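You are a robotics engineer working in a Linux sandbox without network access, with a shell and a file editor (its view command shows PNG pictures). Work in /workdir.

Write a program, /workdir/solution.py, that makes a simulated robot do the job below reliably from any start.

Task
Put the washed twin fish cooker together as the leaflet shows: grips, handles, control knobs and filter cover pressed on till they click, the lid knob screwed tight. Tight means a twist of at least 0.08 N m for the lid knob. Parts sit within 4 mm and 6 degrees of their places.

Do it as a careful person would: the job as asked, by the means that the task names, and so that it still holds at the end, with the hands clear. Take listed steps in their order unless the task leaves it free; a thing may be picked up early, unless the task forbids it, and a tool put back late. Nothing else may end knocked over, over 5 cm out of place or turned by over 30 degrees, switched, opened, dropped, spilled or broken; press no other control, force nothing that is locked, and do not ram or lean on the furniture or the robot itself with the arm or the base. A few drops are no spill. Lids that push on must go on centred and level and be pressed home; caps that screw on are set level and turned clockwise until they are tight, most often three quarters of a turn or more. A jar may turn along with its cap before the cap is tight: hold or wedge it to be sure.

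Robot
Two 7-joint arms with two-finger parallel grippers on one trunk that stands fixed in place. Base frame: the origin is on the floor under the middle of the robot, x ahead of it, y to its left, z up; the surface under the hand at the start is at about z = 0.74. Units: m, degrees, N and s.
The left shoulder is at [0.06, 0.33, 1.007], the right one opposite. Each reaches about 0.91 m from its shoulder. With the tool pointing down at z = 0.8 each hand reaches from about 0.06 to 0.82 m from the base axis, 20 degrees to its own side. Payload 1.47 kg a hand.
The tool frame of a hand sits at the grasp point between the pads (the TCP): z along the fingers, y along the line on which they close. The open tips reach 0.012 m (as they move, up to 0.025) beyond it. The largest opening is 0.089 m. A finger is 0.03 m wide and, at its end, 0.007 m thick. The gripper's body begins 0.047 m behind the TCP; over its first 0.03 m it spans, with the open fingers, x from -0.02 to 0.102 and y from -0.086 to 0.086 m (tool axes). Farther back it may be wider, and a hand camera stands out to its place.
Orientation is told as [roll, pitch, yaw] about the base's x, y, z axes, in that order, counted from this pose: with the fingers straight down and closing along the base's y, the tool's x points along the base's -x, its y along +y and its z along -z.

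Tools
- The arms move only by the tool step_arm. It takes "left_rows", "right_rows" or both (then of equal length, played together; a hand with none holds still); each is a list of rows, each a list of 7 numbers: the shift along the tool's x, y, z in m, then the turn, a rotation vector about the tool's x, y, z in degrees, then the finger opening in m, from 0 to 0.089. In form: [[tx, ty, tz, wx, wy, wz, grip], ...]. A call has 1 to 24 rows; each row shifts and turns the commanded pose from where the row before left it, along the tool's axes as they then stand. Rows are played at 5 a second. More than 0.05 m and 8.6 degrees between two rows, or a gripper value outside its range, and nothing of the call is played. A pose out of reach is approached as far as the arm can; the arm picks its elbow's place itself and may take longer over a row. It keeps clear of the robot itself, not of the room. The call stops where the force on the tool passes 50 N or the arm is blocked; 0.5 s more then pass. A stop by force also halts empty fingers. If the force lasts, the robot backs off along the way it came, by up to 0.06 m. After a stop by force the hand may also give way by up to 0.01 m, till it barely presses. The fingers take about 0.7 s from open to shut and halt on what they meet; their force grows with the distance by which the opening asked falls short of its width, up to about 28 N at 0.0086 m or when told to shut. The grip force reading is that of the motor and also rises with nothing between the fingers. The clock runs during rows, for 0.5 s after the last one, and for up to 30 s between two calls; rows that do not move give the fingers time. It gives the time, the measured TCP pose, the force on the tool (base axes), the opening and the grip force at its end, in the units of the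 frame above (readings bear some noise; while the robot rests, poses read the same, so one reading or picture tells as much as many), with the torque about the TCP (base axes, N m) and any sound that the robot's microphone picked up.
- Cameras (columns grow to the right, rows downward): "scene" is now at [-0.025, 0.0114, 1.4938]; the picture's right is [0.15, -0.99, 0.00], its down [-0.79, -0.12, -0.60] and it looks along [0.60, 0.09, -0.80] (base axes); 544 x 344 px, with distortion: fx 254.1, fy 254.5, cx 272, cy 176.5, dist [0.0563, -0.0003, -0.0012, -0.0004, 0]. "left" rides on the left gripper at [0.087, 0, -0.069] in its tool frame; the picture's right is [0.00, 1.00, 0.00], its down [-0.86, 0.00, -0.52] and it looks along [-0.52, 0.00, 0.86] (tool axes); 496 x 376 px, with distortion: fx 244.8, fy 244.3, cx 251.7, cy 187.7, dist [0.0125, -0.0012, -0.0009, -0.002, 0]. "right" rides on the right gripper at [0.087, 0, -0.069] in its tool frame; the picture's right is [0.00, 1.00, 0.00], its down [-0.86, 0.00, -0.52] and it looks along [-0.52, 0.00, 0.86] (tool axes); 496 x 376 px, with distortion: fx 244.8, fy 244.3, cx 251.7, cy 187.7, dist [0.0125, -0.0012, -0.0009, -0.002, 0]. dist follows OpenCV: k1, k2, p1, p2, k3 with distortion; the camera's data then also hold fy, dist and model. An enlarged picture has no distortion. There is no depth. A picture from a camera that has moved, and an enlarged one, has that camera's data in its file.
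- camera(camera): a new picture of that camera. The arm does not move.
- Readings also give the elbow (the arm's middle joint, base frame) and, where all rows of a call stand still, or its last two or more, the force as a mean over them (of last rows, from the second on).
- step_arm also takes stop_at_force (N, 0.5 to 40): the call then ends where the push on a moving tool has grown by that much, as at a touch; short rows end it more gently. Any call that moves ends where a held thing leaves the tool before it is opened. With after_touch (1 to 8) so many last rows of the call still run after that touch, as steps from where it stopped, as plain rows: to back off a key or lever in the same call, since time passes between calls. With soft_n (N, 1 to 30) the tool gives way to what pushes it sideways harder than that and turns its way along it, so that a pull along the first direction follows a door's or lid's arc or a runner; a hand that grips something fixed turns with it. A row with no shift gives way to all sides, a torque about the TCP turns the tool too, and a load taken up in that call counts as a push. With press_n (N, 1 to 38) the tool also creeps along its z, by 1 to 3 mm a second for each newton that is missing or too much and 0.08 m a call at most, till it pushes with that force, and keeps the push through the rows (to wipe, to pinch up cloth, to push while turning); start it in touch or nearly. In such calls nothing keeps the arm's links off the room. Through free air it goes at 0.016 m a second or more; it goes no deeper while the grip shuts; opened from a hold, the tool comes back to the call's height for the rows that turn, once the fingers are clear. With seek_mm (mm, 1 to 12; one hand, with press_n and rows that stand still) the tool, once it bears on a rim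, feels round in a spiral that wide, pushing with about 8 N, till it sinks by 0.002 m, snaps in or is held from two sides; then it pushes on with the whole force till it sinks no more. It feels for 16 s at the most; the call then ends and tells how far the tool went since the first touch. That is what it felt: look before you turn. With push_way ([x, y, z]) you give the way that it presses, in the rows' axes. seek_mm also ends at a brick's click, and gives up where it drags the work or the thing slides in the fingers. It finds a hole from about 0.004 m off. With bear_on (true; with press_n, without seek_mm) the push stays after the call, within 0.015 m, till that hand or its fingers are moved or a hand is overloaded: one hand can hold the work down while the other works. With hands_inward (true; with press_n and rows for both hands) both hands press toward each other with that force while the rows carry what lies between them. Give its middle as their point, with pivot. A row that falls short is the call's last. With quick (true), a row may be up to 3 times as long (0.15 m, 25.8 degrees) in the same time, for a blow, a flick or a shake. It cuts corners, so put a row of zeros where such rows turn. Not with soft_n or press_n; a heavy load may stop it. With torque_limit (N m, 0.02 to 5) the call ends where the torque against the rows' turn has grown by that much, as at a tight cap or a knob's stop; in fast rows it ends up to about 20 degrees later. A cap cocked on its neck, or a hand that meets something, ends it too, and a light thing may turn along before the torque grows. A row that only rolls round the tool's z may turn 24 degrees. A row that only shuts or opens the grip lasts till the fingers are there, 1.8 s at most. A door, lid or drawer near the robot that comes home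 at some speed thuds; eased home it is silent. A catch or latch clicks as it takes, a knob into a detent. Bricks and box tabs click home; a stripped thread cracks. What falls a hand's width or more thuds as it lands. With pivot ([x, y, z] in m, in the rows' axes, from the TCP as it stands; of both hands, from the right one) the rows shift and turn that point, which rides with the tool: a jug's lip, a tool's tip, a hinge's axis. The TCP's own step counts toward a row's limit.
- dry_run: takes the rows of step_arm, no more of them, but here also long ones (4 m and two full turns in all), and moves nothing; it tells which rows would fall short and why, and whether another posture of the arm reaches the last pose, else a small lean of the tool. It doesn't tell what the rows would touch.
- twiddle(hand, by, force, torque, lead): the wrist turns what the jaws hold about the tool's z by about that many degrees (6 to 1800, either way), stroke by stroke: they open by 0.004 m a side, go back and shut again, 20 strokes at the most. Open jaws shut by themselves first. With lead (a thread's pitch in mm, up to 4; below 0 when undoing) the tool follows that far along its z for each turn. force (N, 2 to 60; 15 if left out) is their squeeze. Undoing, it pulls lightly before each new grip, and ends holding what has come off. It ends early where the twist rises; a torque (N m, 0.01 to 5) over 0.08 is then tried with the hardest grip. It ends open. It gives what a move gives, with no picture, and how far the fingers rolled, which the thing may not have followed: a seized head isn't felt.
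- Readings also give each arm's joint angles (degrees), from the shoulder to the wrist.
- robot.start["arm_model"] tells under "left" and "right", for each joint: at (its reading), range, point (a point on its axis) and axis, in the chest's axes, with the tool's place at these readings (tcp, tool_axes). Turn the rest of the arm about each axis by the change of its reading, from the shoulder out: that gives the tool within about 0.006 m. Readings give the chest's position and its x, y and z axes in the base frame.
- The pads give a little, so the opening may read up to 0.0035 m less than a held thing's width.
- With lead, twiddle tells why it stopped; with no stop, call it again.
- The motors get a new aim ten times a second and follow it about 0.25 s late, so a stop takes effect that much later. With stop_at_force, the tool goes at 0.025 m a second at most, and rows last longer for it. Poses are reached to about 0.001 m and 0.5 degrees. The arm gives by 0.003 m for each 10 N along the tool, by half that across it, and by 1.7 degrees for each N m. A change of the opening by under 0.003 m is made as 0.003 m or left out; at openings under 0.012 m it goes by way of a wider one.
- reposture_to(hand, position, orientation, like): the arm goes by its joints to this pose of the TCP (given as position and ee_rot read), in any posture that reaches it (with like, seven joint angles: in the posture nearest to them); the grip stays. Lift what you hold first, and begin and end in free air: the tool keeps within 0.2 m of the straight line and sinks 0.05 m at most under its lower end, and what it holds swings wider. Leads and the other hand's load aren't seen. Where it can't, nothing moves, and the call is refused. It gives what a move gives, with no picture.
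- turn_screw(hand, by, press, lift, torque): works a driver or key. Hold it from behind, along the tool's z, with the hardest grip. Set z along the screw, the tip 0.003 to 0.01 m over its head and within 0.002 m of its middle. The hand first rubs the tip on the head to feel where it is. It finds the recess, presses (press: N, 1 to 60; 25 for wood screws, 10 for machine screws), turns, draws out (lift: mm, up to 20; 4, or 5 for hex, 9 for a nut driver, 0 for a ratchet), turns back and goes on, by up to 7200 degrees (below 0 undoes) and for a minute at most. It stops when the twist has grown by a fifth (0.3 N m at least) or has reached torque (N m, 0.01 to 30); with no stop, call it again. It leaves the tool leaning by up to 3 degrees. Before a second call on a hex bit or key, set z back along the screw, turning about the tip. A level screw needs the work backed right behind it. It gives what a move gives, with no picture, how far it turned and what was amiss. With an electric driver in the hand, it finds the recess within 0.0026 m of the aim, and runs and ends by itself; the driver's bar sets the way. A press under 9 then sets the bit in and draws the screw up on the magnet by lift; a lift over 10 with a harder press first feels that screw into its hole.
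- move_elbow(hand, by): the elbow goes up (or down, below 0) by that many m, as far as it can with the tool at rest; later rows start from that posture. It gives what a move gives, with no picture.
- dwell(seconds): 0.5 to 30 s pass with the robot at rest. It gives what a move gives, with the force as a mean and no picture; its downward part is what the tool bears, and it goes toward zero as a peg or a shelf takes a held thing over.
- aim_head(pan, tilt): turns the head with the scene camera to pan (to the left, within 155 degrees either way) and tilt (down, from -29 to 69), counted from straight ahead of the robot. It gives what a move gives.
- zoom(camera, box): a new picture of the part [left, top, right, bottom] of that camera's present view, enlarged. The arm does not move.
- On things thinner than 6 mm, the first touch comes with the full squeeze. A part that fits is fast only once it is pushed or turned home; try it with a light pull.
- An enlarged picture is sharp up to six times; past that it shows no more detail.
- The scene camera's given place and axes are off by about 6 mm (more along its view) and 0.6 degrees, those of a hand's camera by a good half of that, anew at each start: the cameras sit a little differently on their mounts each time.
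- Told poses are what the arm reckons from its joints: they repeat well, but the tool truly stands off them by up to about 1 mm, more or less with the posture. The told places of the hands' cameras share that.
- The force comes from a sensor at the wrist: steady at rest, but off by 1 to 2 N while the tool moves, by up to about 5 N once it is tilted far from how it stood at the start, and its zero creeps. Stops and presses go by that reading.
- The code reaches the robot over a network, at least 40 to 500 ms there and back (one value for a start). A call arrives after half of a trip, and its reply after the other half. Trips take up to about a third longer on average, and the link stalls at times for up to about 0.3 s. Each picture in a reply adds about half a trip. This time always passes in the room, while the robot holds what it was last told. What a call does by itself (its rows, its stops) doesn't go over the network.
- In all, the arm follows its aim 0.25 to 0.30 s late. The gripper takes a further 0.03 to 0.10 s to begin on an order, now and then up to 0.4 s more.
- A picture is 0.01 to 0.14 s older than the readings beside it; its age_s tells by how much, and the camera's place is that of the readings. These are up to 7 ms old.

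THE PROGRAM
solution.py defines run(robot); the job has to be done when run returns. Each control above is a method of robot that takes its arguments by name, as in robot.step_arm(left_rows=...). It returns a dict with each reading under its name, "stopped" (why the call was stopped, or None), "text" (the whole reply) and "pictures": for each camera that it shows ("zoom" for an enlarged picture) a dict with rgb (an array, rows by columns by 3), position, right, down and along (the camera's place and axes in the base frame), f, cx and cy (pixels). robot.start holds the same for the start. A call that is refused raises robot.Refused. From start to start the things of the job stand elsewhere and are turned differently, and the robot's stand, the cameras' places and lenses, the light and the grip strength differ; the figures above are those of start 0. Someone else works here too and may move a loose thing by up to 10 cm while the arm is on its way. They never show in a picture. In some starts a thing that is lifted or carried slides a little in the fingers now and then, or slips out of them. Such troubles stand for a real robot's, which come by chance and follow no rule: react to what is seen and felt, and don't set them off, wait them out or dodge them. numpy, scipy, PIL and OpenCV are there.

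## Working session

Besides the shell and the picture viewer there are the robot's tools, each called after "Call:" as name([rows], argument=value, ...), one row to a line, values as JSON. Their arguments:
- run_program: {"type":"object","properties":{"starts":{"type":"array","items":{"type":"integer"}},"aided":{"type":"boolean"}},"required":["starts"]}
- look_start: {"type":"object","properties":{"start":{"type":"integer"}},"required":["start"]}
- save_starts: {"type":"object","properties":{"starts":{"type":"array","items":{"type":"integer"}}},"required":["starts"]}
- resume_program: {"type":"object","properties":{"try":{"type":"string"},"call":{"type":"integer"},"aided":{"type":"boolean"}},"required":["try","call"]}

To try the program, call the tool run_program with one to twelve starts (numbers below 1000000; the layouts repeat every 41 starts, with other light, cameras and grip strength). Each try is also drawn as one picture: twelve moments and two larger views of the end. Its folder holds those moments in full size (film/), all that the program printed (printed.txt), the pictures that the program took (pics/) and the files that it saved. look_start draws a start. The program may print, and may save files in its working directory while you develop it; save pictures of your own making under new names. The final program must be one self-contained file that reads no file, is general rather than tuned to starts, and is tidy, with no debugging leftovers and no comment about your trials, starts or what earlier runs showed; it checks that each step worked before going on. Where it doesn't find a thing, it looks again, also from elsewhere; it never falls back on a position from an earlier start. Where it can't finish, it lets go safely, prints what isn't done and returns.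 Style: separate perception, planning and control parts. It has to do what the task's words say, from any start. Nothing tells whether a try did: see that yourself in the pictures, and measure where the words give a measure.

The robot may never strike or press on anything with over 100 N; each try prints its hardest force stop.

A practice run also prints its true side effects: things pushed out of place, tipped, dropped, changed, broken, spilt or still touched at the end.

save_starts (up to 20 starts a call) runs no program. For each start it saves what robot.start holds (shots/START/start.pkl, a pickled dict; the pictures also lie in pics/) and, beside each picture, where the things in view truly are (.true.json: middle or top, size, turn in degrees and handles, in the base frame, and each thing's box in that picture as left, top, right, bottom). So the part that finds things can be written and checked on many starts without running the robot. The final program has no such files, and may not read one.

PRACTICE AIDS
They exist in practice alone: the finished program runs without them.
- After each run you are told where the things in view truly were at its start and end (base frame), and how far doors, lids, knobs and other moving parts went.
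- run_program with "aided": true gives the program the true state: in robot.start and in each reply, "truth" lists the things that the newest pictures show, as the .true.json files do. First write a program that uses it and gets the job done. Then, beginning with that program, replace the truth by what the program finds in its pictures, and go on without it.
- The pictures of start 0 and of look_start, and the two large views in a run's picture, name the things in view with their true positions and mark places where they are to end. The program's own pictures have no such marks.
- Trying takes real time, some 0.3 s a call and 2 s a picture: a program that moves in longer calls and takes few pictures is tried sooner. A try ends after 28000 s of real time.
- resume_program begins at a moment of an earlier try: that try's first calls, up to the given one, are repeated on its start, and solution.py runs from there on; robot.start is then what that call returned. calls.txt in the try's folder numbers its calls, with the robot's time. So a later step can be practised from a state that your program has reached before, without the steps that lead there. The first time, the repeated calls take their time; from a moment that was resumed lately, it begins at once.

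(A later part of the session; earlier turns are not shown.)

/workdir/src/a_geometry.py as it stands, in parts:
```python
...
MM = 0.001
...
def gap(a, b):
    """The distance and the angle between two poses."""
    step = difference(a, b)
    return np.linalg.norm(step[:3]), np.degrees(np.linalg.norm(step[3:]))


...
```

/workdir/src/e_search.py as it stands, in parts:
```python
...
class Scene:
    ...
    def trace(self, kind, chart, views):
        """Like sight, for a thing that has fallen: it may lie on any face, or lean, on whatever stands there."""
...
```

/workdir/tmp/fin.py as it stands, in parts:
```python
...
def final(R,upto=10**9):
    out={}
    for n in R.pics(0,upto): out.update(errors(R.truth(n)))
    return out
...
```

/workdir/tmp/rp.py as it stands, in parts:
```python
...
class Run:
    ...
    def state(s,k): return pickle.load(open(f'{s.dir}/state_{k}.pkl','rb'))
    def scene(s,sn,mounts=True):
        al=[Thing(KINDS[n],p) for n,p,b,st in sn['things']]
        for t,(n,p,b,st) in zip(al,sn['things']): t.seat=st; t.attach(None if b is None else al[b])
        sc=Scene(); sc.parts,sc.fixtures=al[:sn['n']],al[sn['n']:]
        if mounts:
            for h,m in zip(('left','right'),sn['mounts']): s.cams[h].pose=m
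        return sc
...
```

```bash
cd /workdir/tmp; cat > hs.py <<'E'
"""housing moves, setbacks, and final believed errors"""
import sys,re,pickle,glob; from rp import *
SH='cup gr1 gr2 pot heat red whi guard b1 b2 h1 h2 lid grea char knob cover'.split()
for d in sorted(glob.glob(f'/workdir/runs/{sys.argv[1]}_*')):
    out=[]; step=-1; last=''
    for l in open(d+'/trace.txt'):
        if 'STEP' in l: step=int(l.split()[3])
        m=re.search(r'gauge housing \S+ \((.*?)\)\[(.*?)\]',l)
        if m:
            v=np.array(m[1].split(),float); w=float(m[2].split()[2])
            if np.linalg.norm(v)>2 or abs(w)>0.8: out.append(f'{step}@{l.split()[0]}:H{np.linalg.norm(v):.0f}/{w:.0f}')
        if 'SETBACK' in l:
            t=l.split('SETBACK ')[1].strip(); t='DROP' if 'left the tool' in t else t[:60]
            if t!=last or t=='DROP': out.append(f'{step}@{l.split()[0]}:{t}')
            last=t
        if 'Error' in l: out.append(l.strip()[:80])
    R=Run(d.split('/')[-1]); sn=R.state('end'); S=R.scene(sn); al=S.parts+S.fixtures; M=[al[i] for i in sn['mounted']]
    e=[(gap(t.pose,t.due),SH[i]) for i,t in enumerate(M)]; tr=final=None
    import fin; fe=fin.final(R)
    w=lambda k:max(e,key=lambda x:x[0][k]) if e else ((0,0),'')
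    s=f"n={len(M)} believed {w(0)[1]} {w(0)[0][0]/MM:.1f}mm {w(1)[1]} {w(1)[0][1]:.1f}d"
    if fe:
        fe={k:v for k,v in fe.items() if k<len(M)}
    if fe:
        a=max(fe,key=lambda k:np.linalg.norm(fe[k][:3])); b=max(fe,key=lambda k:max(abs(fe[k][3]),fe[k][4])); s=f"n={len(M)} true {SH[a]} {np.linalg.norm(fe[a][:3]):.1f}mm {SH[b]} {max(abs(fe[b][3]),fe[b][4]):.0f}d"
    print(d.split('start')[-1],s,'|',' '.join(out),flush=True)
E
python hs.py 037
```

```text
123 n=17 believed pot 2.0mm red 1.2d | 13@522:DROP
124 n=17 believed char 1.9mm grea 1.5d | 7@281:no hand can take the guard where it lies 13@563:DROP 16@796:DROP
125 n=17 believed h1 1.2mm red 4.3d | 3@147:the pot met something on its way in 9@406:DROP
126 n=3 believed cup 1.8mm gr2 0.2d | 3@167:DROP 3@197:no hand can take the pot where it lies
127 n=17 believed guard 7.3mm guard 1.9d | 3@175:H5/2
128 n=17 believed guard 3.6mm red 1.9d | 
129 n=17 believed guard 5.2mm guard 1.6d | 
130 n=17 believed guard 8.7mm grea 3.1d | 
131 n=17 believed guard 6.8mm whi 1.8d | 
132 n=17 believed guard 3.4mm red 1.4d | 7@277:DROP 8@362:DROP
133 n=17 believed b1 1.5mm red 0.9d | 
134 n=17 believed grea 1.6mm red 2.2d | 4@199:DROP 6@299:DROP
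```

```bash
cd /workdir; cat /tmp/bash_jobs.1000/0feb5b882dda/stdout | tail -50; ls /tmp/bash_jobs.1000/0feb5b882dda; cat /tmp/bash_jobs.1000/0feb5b882dda/rc; ps aux | grep python | head
```

```text
['ls+l', 'l']
pid
stderr
stdout
waiter
agent    13346  0.0  0.0   3528  2396 ?        S    02:59   0:00 xargs -P 2 -n 2 python dp.py 3,4 4
agent    13399  0.0  0.0   4320  2688 ?        S    03:10   0:00 grep pythoncat: /tmp/bash_jobs.1000/0feb5b882dda/rc: No such file or directory
```

```bash
cd /workdir; ls; ls src old tmp | head -150; wc -l src/*
```

```text
__pycache__
ba.py
build.py
dev.py
devhooks.py
devlib.py
devshapes.py
dimfit.py
lab.py
lg.sh
montage.py
old
ortho.py
pics
rect.py
runs
shots
shw.py
solution.py
src
start0
tmp
old:
b_shape.py
d_vision.py
f_arm.py
h_control.py
solution_031.py
src_030
src_031
src_037

src:
a_geometry.py
b_shape.py
c_parts.py
d_vision.py
e_search.py
f_arm.py
g_plan.py
h_control.py
i_job.py

tmp:
all.sh
bl.py
both.sh
cal1.py
cal2.py
cal3.py
cal4.py
cal7.pkl
cl.py
d1.py
d2.py
d_vision_bak.py
d_vision_linear.py
df1.py
df2.py
df3.py
df4.py
df5.py
df6.py
dims.py
dp.py
dr.py
e1.py
e2.py
e3.py
e4.py
e5.py
e6.py
e7.py
e8.py
e9.py
ed.py
er.py
f1.py
f_arm_new.py
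fin.py
fit7.pkl
fixtures.pkl
free.py
g1.py
g2.py
g3.py
g4.py
g5.py
g6.py
g7.py
g8.py
grip_overlay.py
h1.py
hs.py
k1.py
leaflet.png
lk.py
load.py
m.png
m1.png
m1.py
m2.png
mkscenes.py
mv.py
o1
o1.txt
o2
o2.txt
p1.txt
p2.txt
p2r.png
p3.py
p3r.png
p4.py
panel0.png
panel1.png
panel2.png
panel3.png
panel4.png
panel5.png
plantest.py
press_exp.py
pt.sh
q1.py
q2.py
q3.py
q4.py
q5.py
q6.py
q7.py
q8.py
r1.py
rp.py
s1.py
s12.png
s7.png
ser.py
show.py
sol_029.py
st.py
st1.py
st2.py
stiff.py
sv.py
t.py
t1.py
t2.py
t3.py
t4.py
t5.py
tb.py
tr.py
tw.py
u1.py
u2.py
u3.py
v1.py
val.pkl
w1.py
w2.py
   163 src/a_geometry.py
   105 src/b_shape.py
   468 src/c_parts.py
   298 src/d_vision.py
   382 src/e_search.py
   162 src/f_arm.py
   482 src/g_plan.py
   177 src/h_control.py
   559 src/i_job.py
  2796 total
```

```bash
cd /workdir; cat src/i_job.py
```

```text
# ======================================================================================
# The job
# ======================================================================================


class Crew:
    """The two hands, what is known of the room, and moves along planned routes."""

    def __init__(self, robot):
        self.link, self.scene = Link(robot), Scene()
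        self.left = Hand(self.link, "left", (0, 15, -15), (0.41, 0.29, 0.15), 20)
        self.right = Hand(self.link, "right", (30, 44, 17), (0.44, 0.09, 0.55), 90)
        self.planner = Planner(self.scene, [self.left, self.right])

    def route(self, hand, goal):
        router = self.planner.router(hand)
        ways = ([router.skimming] if hand.load and not hand.load.kind.stand else []) + [router.route, router.detour]
        legs = next(filter(None, (way(hand.joints, hand.pose, goal) for way in ways)), None)
        if not legs:
            raise Setback(f"the {hand.side} hand has no safe route")
        return legs

    def go(self, hand, goal):
        hand.travel(self.route(hand, goal))

    def try_to_reach(self, hand, goal, room):
        """Goes to a pose if there is that much room around it and a plain route to it. Tells whether it did."""
        router = self.planner.router(hand)
        legs = router.clearance(goal, room + 0.01)[0] > room and router.route(hand.joints, hand.pose, goal)
        if legs:
            hand.travel(legs)
        return bool(legs)

    def carry(self, hand, goal):
        """Takes a load to the goal, and feels its way down."""
        *before, descent = self.route(hand, goal)
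        hand.travel(before)
        if hand.follow(descent.tools, GENTLE, stop_at_force=6):
            raise Setback(f"the {hand.load.kind.name} met something on its way down")

    def park(self, hand):
        """Takes a hand home. One that is hemmed in feels its way up first."""
        if alike(hand.pose, hand.home, 0.01, 5):
            return
        try:
            self.go(hand, hand.home)
        except Setback:
            hand.move(raised(hand.pose, 0.1), GENTLE, stop_at_force=4)
            self.go(hand, hand.home)

    def make_way_for(self, hand):
        self.park(self.planner.other(hand))


class Lookout:
    """Takes the cameras to where they can see, and keeps the scene up to date."""

    EYES = {"right": [(0.70, -0.04), (0.68, -0.30), (0.42, -0.26)],
            "left": [(0.42, 0.04), (0.62, 0.25), (0.38, 0.50), (0.60, 0.64), (0.44, 0.78)]}
    EYE_HEIGHT = 1.19
    AREA = (0.1, -0.65), (1.0, 1.05)

    def __init__(self, crew):
        self.crew, self.scene = crew, crew.scene
        self.hunted = set()

    def head_view(self, picture=None):
        picture = picture or self.crew.link.picture("scene")
        return View(picture, Camera(picture, np.eye(4)), np.eye(4))

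    def find_table(self):
        views = [self.head_view(self.crew.link.readings["pictures"]["scene"])]
        for pan in (0, -20, 20, 0):
            if self.scene.find_table(views):
                return
            self.crew.link.call("aim_head", pan=pan, tilt=50)
            views.append(self.head_view())
        raise Setback("the table can't be made out")

    def put_eye(self, hand, eye):
        """Takes the hand's camera to a point or near it, looking straight down. Tells whether it can get there."""
        inward = np.array([0, -np.sign(eye[1]), 0])
        for aside, rise in ((0, 0), (0.05, 0), (0, 0.06), (0.1, 0), (0.04, 0.12), (0.16, 0)):
            point = eye + aside * inward + min(rise, max(self.EYE_HEIGHT - eye[2], 0)) * UP
            tool = hand.arm.facing_out(point, 28)
            if self.crew.try_to_reach(hand, shifted(tool, point - apply(tool, hand.camera.pose[:3, 3])), 0.03):
                return True
        return False

    def view_from(self, hand, eye, points):
        """A whole view straight down from a point and one that is enlarged to the points, if the camera can get there."""
        return [hand.look(), hand.look(points)] if self.put_eye(hand, eye) else []

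    def sweep(self, shift=(0, 0, 0)):
        """Views of the whole table."""
        views = []
        for hand in (self.crew.right, self.crew.left):
            self.crew.make_way_for(hand)
            for eye in np.array([(*place, self.EYE_HEIGHT) for place in self.EYES[hand.side]]) + shift:
                views += self.view_from(hand, eye, [(eye[0] + x, eye[1], TABLE_TOP) for x in (-0.19, 0.19)])
        return views

    def survey(self):
        """Finds everything on the table and calibrates the hands' cameras on it."""
        scene, views = self.scene, []
        self.find_table()
        for shift in ((0, 0, 0), (-0.05, 0.06, -0.06), (0.04, 0.1, -0.04)):
            views += self.sweep(shift)
            for hand in self.crew.planner.hands:
                calibrate_on_fingers(hand.camera, [view for view in views if view.camera is hand.camera and view.whole])
            for view in views:
                view.place()
            scene.survey_table([view for view in views if view.whole])
            scene.find(PARTS, views, *self.AREA, 3 * MM)
            if all(len(scene.all(kind)) == kind.count for kind in PARTS):
                break
        if not scene.all(HOUSING):
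            raise Setback("the housing can't be found")
        overview = [view for view in views if view.whole] + [self.head_view()]
        scene.find([WIDE_MAT, NARROW_MAT], overview, (0, -0.8), (1.1, 1.2), 5 * MM)
        scene.find([LEAFLET], overview, (0.55, -0.8), (1.3, 1.2), 5 * MM)
        scene.fixtures = [thing for thing in scene.fixtures if thing.kind is not UNSEEN]
        self.calibrate(views)
        for stand in scene.all(STAND):
            stand.attach(None)

    def calibrate(self, views):
        """Adds views of the housing from all round, and fits the cameras along with the parts."""
        scene, hand, housing = self.scene, self.crew.left, self.scene.all(HOUSING)[0]
        for spin in (-120, -40, 40, 120):
            self.crew.go(hand, hand.arm.facing_out(housing.pose[:3, 3] + 0.26 * UP, 8, spin))
            views.append(hand.look())
        scene.calibrate(views)
        scene.survey_table([view for view in views if view.whole])

    def check_on(self, hand, thing):
        """Looks for a thing from where the hand is, and hunts for it if it doesn't show well there."""
        hunted, views = thing in self.hunted, [hand.look(), hand.look(thing.corners)]
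        if self.scene.refind(thing, views, 0.12, hunted and tilt_of(thing.pose) > 5) < (Scene.LIKELY if hunted else Scene.SURE):
            self.hunt(thing)

    def nearest_hand(self, thing):
        """The hand that is best placed to look at a thing, with the other one out of its way."""
        hand = min(self.crew.planner.hands,
                   key=lambda hand: np.linalg.norm(thing.middle - hand.arm.shoulder) + 0.2 * (hand is self.crew.right))
        self.crew.make_way_for(hand)
        return hand

    def look_round(self, thing, radius):
        """Looks for a thing within a radius from three sides. Returns how well it matches."""
        hand, middle, views = self.nearest_hand(thing), thing.middle, []
        points = np.vstack([thing.corners + (*shift, 0) for shift in circle(radius / 2, count=4)])
        over = middle + (0.2 + 0.6 * radius + np.ptp(thing.boxes) / 3) * UP + 0.03 * hand.inward(middle)
        for shift in circle(0.07, count=3):
            views += self.view_from(hand, over + (*shift, 0), points)
        return self.scene.refind(thing, views, radius, thing.kind is not HOUSING) if views else 0.0

    def inspect(self, thing):
        """Looks at the sides of a fallen thing, for the mark that tells which way up it lies."""
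        hand, views = self.nearest_hand(thing), []
        hand.grip(WIDEST)
        for spin in (-135, -45, 45, 135):
            for back, lean in ((0.08, 0), (0.08, 20), (0.16, 10)):
                tool = hand.arm.facing_out(thing.middle, lean, spin) @ pose((0, 0, -back))
                if self.crew.try_to_reach(hand, tool, 0.02):
                    views.append(hand.look(thing.corners))
                    break
        self.scene.tell_twins(thing, views)

    def hunt(self, thing):
        """Finds a thing that may have fallen or been moved: near where it was, else anywhere on the table."""
        self.hunted.add(thing)
        if self.look_round(thing, 0.16) < Scene.SURE:
            self.scene.refind(thing, self.sweep(), 0.6, thing.kind is not HOUSING)
        if self.look_round(thing, 0.03) < Scene.LIKELY:
            raise Setback(f"the {thing.kind.name} can't be found")
        if thing.kind.mark:
            self.inspect(thing)

    def oversee(self, hand, thing):
        """Measures the cooker from above, with what lies loose in it and the given part. Returns the views."""
        cooker, views = thing.stack[0], []
        parts = [part for part in self.scene.parts if part.borne_by([cooker])]
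        points = np.vstack([part.corners for part in parts])
        over = np.r_[(points.min(0) + points.max(0))[:2] / 2, TABLE_TOP + 0.42]
        inward = hand.inward(over)
        for back, aside in ((0.04, 0.06), (0.15, -0.06)):
            if self.put_eye(hand, over + back * inward + aside * np.cross(UP, inward)):
                views.append(hand.look(points))
                if thing is not cooker and thing.kind not in BULKY:
                    views.append(hand.look(thing.corners))
        if not self.scene.gauge(cooker, views):
            self.hunt(cooker)
            views = self.view_from(hand, np.r_[cooker.middle[:2], over[2]] + 0.08 * inward, thing.corners)
        for part in sorted(parts, key=lambda part: len(part.stack)):
            if part.kind in FLOATING or part in thing.stack[1:]:
                self.scene.gauge(part, views)
        return views


class Fitter:
    """Takes the parts to their seats and fastens them."""

    SAG, THREAD_TURNS, THREAD_PITCH = 2, 2.75, 1.0
    PROBES = np.vstack([np.zeros((2, 2)), circle(1.4, count=6)[[0, 3, 1, 4, 2, 5]]]) * MM

    def __init__(self, crew, lookout):
        self.crew, self.lookout, self.scene, self.planner = crew, lookout, crew.scene, crew.planner
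        self.mounted, self.clicked_on, self.fallback = [], [], None
        self.doubted, self.unseated = set(), set()

    def mount(self, step):
        """Does one step of the leaflet, with whichever of the like parts is nearest and gives least trouble."""
        base = [thing for thing in self.scene.all(HOUSING) + self.mounted if thing.kind is step.base][step.which]
        troubles = {thing: 0 for thing in self.scene.all(step.part) if thing not in self.mounted}
        if not troubles:
            raise Setback(f"the {step.part.name} can't be found")
        moves, shoulder = 0, self.crew.left.arm.shoulder
        while not any(thing in self.mounted for thing in troubles):
            thing = min(troubles, key=lambda thing: np.linalg.norm(thing.middle - shoulder) + troubles[thing] // 2)
            if moves > 9:
                raise Setback(f"the {thing.kind.name} doesn't get to its seat")
            try:
                moves += self.advance(thing, step, base, moves < 2)
            except Setback:
                troubles[thing] += 1
                self.recover()
                if sum(troubles.values()) > 7:
                    raise
                self.look_again(thing, base)
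        with contextlib.suppress(Setback):
            self.true_up()

    def advance(self, thing, step, base, choosy):
        """Makes one transfer, unless the thing isn't where the plan has it. Returns how much of a move that was."""
        seat = base.pose @ pose(np.array(step.seat) * MM)
        leeway = 0 if thing in self.unseated else 12 * MM
        place = raised(thing.kind.turned_like(thing.pose, seat), -np.clip(thing.pose[2, 3] - seat[2, 3], 0, leeway))
        if step.joint == RESTS and alike(place, seat, 4 * MM, 5):
            thing.attach(base)
            self.accept(thing, step)
            return 1
        plan = self.planner.transfer(thing, step, seat, choosy)
        thing.seat = inverse(base.pose) @ raised(plan.place, -step.drop * MM)
        if not self.take(plan, thing):
            return 0.3
        if plan.taken_by:
            plan = self.pass_on(plan, thing, step, seat)
        if plan.final:
            self.install(plan, thing, step, base)
        else:
            self.put_down(plan, thing)
        return 1

    def recover(self):
        """Leaves both hands empty, with what they held back where it came from or else on what is below."""
        for hand in self.planner.hands:
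            if hand.load and hand.clamps and hand is self.fallback.hand:
                with contextlib.suppress(Setback):
                    self.put_down(self.fallback, hand.load)
            if hand.load and hand.clamps:
                with contextlib.suppress(Setback):
                    hand.move(raised(hand.pose, TABLE_TOP - 0.02 - hand.load.bottom), GENTLE, stop_at_force=4)
            thing, opening = hand.load, hand.width + 0.008
            if thing and hand.clamps:
                opening = max(opening, self.fallback.opening)
            if thing or hand.clamps:
                hand.hold(None)
                hand.grip(opening)
            if thing:
                self.scene.let_fall(thing)

    def look_again(self, thing, base):
        """Finds the cooker and a loose thing anew."""
        with contextlib.suppress(Setback):
            self.crew.make_way_for(self.crew.left)
            self.lookout.oversee(self.crew.left, base)
        if thing.base is None:
            with contextlib.suppress(Setback):
                self.lookout.hunt(thing)

    @staticmethod
    def holds(plan):
        """Whether the fingers are as far apart as the grasp is wide."""
        least = plan.grasp.pinch.width * MM
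        return max(least - 4 * MM, least / 2) < plan.hand.width < plan.grasp.width + 3 * MM

    def take(self, plan, thing):
        """Grips the thing. False if it isn't where the plan has it."""
        hand, planned = plan.hand, thing.pose
        hover = plan.grasp.hold @ pose((0, 0, -Planner.HOVER))
        self.crew.make_way_for(hand)
        if hand.pose[2, 3] > 0.95:
            hand.grip(plan.opening)
        self.crew.go(hand, planned @ hover)
        hand.grip(plan.opening)
        self.lookout.check_on(hand, thing)
        if not (alike(thing.pose, planned, 5 * MM, 8) and alike(hand.pose, planned @ hover, 0.01, 5)):
            return False
        hand.move(thing.pose @ hover)
        self.close_on(plan, thing)
        self.fallback = Transfer(hand, plan.grasp, plan.opening, thing.pose)
        self.unseated.discard(thing)
        if plan.grasp.pinch.slant:
            thing.pose = thing.pose @ about_flange(plan.grasp, self.SAG)
            hand.gripped = thing.offset
        return True

    def close_on(self, plan, thing):
        hand, goal = plan.hand, thing.pose @ plan.grasp.hold
        hand.move(goal, GENTLE, stop_at_force=6)
        if alike(hand.pose, goal, 3 * MM, 3):
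            hand.grip(0)
            if self.holds(plan):
                return hand.hold(thing)
            hand.grip(plan.opening)
        thing.failed.append(plan.grasp.hold)
        raise Setback(f"the fingers missed the {thing.kind.name}")

    def check_load(self, plan, *views):
        """Checks that the hand still holds its load, and measures how it sits in the fingers."""
        if not self.holds(plan):
            raise Setback(f"the {plan.hand.load.kind.name} has slipped")
        self.scene.gauge_load(plan.hand, views)

    def release(self, plan, thing, base=None):
        hand = plan.hand
        hand.grip(min(plan.opening, plan.grasp.width + 8 * MM))
        hand.hold(None)
        thing.attach(base)
        hand.back_off(Planner.HOVER)

    def put_down(self, plan, thing):
        hand = plan.hand
        self.crew.carry(hand, raised(plan.place, 0.02) @ inverse(thing.offset))
        self.check_load(plan, hand.look(thing.corners))
        hand.move(raised(plan.place, 0.012) @ inverse(thing.offset), GENTLE, stop_at_force=5)
        if not hand.move(raised(hand.pose, -0.025), CREEP, stop_at_force=4):
            raise Setback(f"nothing bears the {thing.kind.name}")
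        self.release(plan, thing)
        thing.pose = pose((*thing.pose[:2, 3], plan.place[2, 3]), plan.place[:3, :3])
        self.scene.let_fall(thing)
        thing.failed.clear()

    def pass_on(self, plan, thing, step, seat):
        """Passes the thing to the other hand. Returns that hand's transfer."""
        giver, taker, take = plan.hand, self.planner.other(plan.hand), plan.taken_by
        taking = Transfer(taker, take, take.width + 0.012, plan.place)
        self.crew.go(giver, plan.place @ inverse(thing.offset))
        self.check_load(plan, giver.look(thing.corners))
        taker.grip(taking.opening)
        for back in (0.1, Planner.HOVER):
            self.crew.go(taker, thing.pose @ take.hold @ pose((0, 0, -back)))
            view = taker.look(thing.corners)
            view.blockers.append((gripper_boxes(giver.width), giver.pose))
            fit({thing: doubt_at_pads(thing.pose, thing.pose @ take.hold, take.width, (2, 2, 0.2), (1, 1, 2))},
                [view], self.scene.parts, WIDE)
        taker.move(thing.pose @ take.hold @ pose((0, 0, -Planner.HOVER)))
        self.close_on(taking, thing)
        giver.grip(plan.grasp.width + 0.012)
        giver.hold(None)
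        giver.back_off(0.1)
        self.crew.park(giver)
        picks = [(0, take, taking.opening)]
        onward = (self.planner.standing(taker, thing, picks, step, self.planner.seatings(thing, step, seat))
                  or self.planner.staging(taker, thing, picks, np.eye(4), grasps_of(thing.kind)))
        if not onward:
            raise Setback(f"there is no room to stand the {thing.kind.name}")
        self.fallback = onward
        return onward

    def install(self, plan, thing, step, base):
        self.crew.link.clicked = False
        self.bring(plan, thing, step, base)
        (self.sink if plan.grasp.pinch.slant else self.land)(plan, thing, step, base)
        if step.joint == SCREWS:
            self.screw(plan, thing)
        for force in (24, 28):
            if step.joint == CLICKS and not self.crew.link.clicked:
                plan.hand.press(force)
        self.release(plan, thing, base)
        if step.joint == CLICKS and not self.crew.link.clicked:
            self.push_home(plan, thing, base)
        self.accept(thing, step)

    def aim(self, plan, thing, base, height):
        """Looks at the held thing and, unless that hides it, at its base.

        Returns the tool's pose that has the thing at a height over its seat, and whether the base is in doubt.
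        """
        views, overseen = [plan.hand.look(np.vstack([base.corners, thing.corners]))], base.pose
        if thing.kind.pointer:
            views.append(plan.hand.look(thing.corners))
        self.check_load(plan, *views)
        missed = thing.kind not in BULKY and base.kind is not BASKET and not self.scene.gauge(base, views, False)
        seat, base.pose = base.pose @ thing.seat, overseen
        return raised(seat, height) @ inverse(thing.offset), missed

    def glance(self, plan, thing, base):
        """Measures the base anew, from where the held thing is out of the way."""
        hand, views = plan.hand, []
        start = hand.pose
        for aside in (-0.028, 0.028):
            with contextlib.suppress(Setback):
                self.crew.go(hand, raised(start, 0.06) @ pose((0, aside, 0)))
                views.append(hand.look(base.corners))
                views[-1].blockers.append((thing.boxes, thing.pose))
        self.scene.gauge(base, views)
        self.crew.carry(hand, start)

    def bring(self, plan, thing, step, base):
        """Carries the thing to just over its seat."""
        hand, height = plan.hand, step.hover + step.drop * MM
        goal = raised(base.pose @ thing.seat, height) @ inverse(thing.offset)
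        for _ in range(3):
            *before, descent = self.crew.route(hand, goal)
            hand.travel(before)
            planned, (goal, missed) = goal, self.aim(plan, thing, base, height)
            if missed and thing not in self.doubted:
                self.doubted.add(thing)
                raise Setback(f"the {base.kind.name} isn't where it was")
            if alike(goal, planned, 0.01, 6):
                break
        path = goal @ inverse(planned) @ descent.tools
        hand.move(path[0])
        if hand.follow(path, GENTLE, stop_at_force=6):
            raise Setback(f"the {thing.kind.name} met something on its way in")

    def land(self, plan, thing, step, base):
        """Lines the thing up and lowers it into its seat. A floating base would follow a search, so it is probed."""
        hand, firm = plan.hand, base.kind not in FLOATING
        for number, probe in enumerate(self.PROBES[:4] if firm else self.PROBES):
            if number % 3 == 1 and thing.kind not in BULKY:
                self.glance(plan, thing, base)
            for _ in range(3):
                goal = shifted(self.aim(plan, thing, base, step.hover + step.drop * MM)[0], (*probe, 0))
                settled = alike(hand.pose, goal, 1.5 * MM, 1)
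                hand.move(goal, GENTLE, stop_at_force=6)
                if settled:
                    break
            if self.lower(hand, thing, step, base, 4, firm):
                return
        raise Setback(f"the {thing.kind.name} doesn't go in")

    def sink(self, plan, thing, step, base):
        """Rolls a slanted pinch upright, with the thing partly in its base, and lowers it the rest of the way."""
        hand, place = plan.hand, thing.pose
        holds = place @ rolled_holds(plan.grasp)
        hand.follow(holds, GENTLE)
        thing.pose = place
        if not any(self.lower(hand, thing, step, base, 7, True) for _ in range(3)):
            hand.follow(holds[::-1], GENTLE)
            thing.pose = place
            raise Setback(f"the {thing.kind.name} doesn't go in")

    def lower(self, hand, thing, step, base, force, search):
        """Lowers the thing till it bears. Unless it has passed the entry of its seat, lifts it again and says so."""
        def height():
            return thing.pose[2, 3] - (base.pose @ thing.seat)[2, 3]

        inside = (step.entry - max(2, 0.35 * (step.entry - step.drop))) * MM
        bears = hand.move(raised(hand.pose, -height() - 0.012), CREEP, stop_at_force=force)
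        if search and height() > inside:
            hand.press(8, 0, seek_mm=5)
        if bears and -6 * MM < height() < inside:
            return True
        hand.move(raised(hand.pose, step.hover + step.drop * MM - height()), GENTLE)
        return False

    def true_up(self):
        """Shifts the parts that lie loose in the cooker to the middles of their seats, as far as they can be gripped."""
        for part in self.mounted:
            group = [part] + [thing for thing in self.clicked_on if thing.base is part]
            for slack in (1.8, 2.5, 2.8) if part.kind in FLOATING else ():
                if all(alike(thing.pose, thing.due, slack * MM, slack) for thing in group):
                    break
                way = None if self.laden(part) else self.planner.regrip(group)
                if way:
                    self.shift(part, *way)

    def laden(self, part):
        """Whether a part that was set on later keeps this one from being shifted."""
        later = self.mounted[self.mounted.index(part) + 1:]
        return part.kind in (POT, GUARD) and any(thing.kind is BASKET for thing in later)

    def shift(self, part, thing, hold, opening):
        """Grips a thing that is the part or is fast on it, and slides it to where it is due."""
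        hand = self.crew.left
        hand.grip(opening)
        self.crew.go(hand, thing.pose @ hold @ pose((0, 0, -Planner.HOVER)))
        if not hand.move(thing.pose @ hold, GENTLE, stop_at_force=5):
            hand.grip(0)
            before = hand.pose
            goal, lift = thing.due @ inverse(thing.pose) @ before, 0 if part.kind is POT else 2 * MM
            hand.follow([raised(before, lift), raised(goal, lift)], CREEP, stop_at_force=9)
            hand.move(goal, CREEP, stop_at_force=9)
            part.pose = hand.pose @ inverse(before) @ part.pose
            hand.grip(opening)
        hand.back_off(Planner.HOVER)
        self.lookout.oversee(hand, thing)

    def push_home(self, plan, thing, base):
        """Presses a thing that sits on its seat with the fingertips, till it clicks."""
        hand, pinch = plan.hand, plan.grasp.pinch
        top = apply(base.pose @ thing.seat, (np.array(pinch.centre) + pinch.height / 2 * UP) * MM)
        tool = pose(top, hand.pose[:3, :3]) @ pose((0, 0, -tip_reach(0)))
        hand.grip(0)
        hand.move(raised(tool, 0.015))
        hand.move(raised(tool, -0.003), CREEP, stop_at_force=4)
        for force in (28, 36):
            if not self.crew.link.clicked:
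                hand.press(force)
        hand.move(raised(tool, Planner.HOVER))
        if not self.crew.link.clicked:
            thing.attach(None)
            raise Setback(f"the {thing.kind.name} doesn't click")

    def screw(self, plan, thing):
        """Turns the thing clockwise till it is tight. If that comes too soon, it has caught askew and is undone."""
        hand, total, tight = plan.hand, 0, False
        hand.press(4)
        for _ in range(4):
            if not tight:
                angle, tight = hand.twiddle(720, 0.13, self.THREAD_PITCH)
                total += angle
        if not (tight and total > self.THREAD_TURNS * 360):
            hand.twiddle(-min(total + 360, 1800), 0.5, -self.THREAD_PITCH)
            hand.grip(0)
            raise Setback(f"the {thing.kind.name} doesn't get tight on its seat")

    def accept(self, thing, step):
        """Checks that the thing that has been let go sits in its seat, and counts it as mounted."""
        thing.offset = thing.seat = pose(np.array(step.seat) * MM)
        views = self.lookout.oversee(self.crew.left, thing)
        if step.joint == RESTS and not self.scene.sits(thing, views, step.drop * MM):
            thing.attach(None)
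            self.unseated.add(thing)
            raise Setback(f"the {thing.kind.name} doesn't sit in its seat")
        self.mounted.append(thing)
        if step.joint == CLICKS:
            self.clicked_on.append(thing)


def run(robot):
    crew = Crew(robot)
    lookout = Lookout(crew)
    fitter = Fitter(crew, lookout)
    try:
        lookout.survey()
        for step in STEPS:
            fitter.mount(step)
    except (Setback, robot.Refused) as trouble:
        fitter.recover()
        print(f"Stopped: {trouble}. Not mounted:", ", ".join(step.part.name for step in STEPS[len(fitter.mounted):]))
    for hand in (crew.left, crew.right):
        with contextlib.suppress(Setback):
            crew.park(hand)
```

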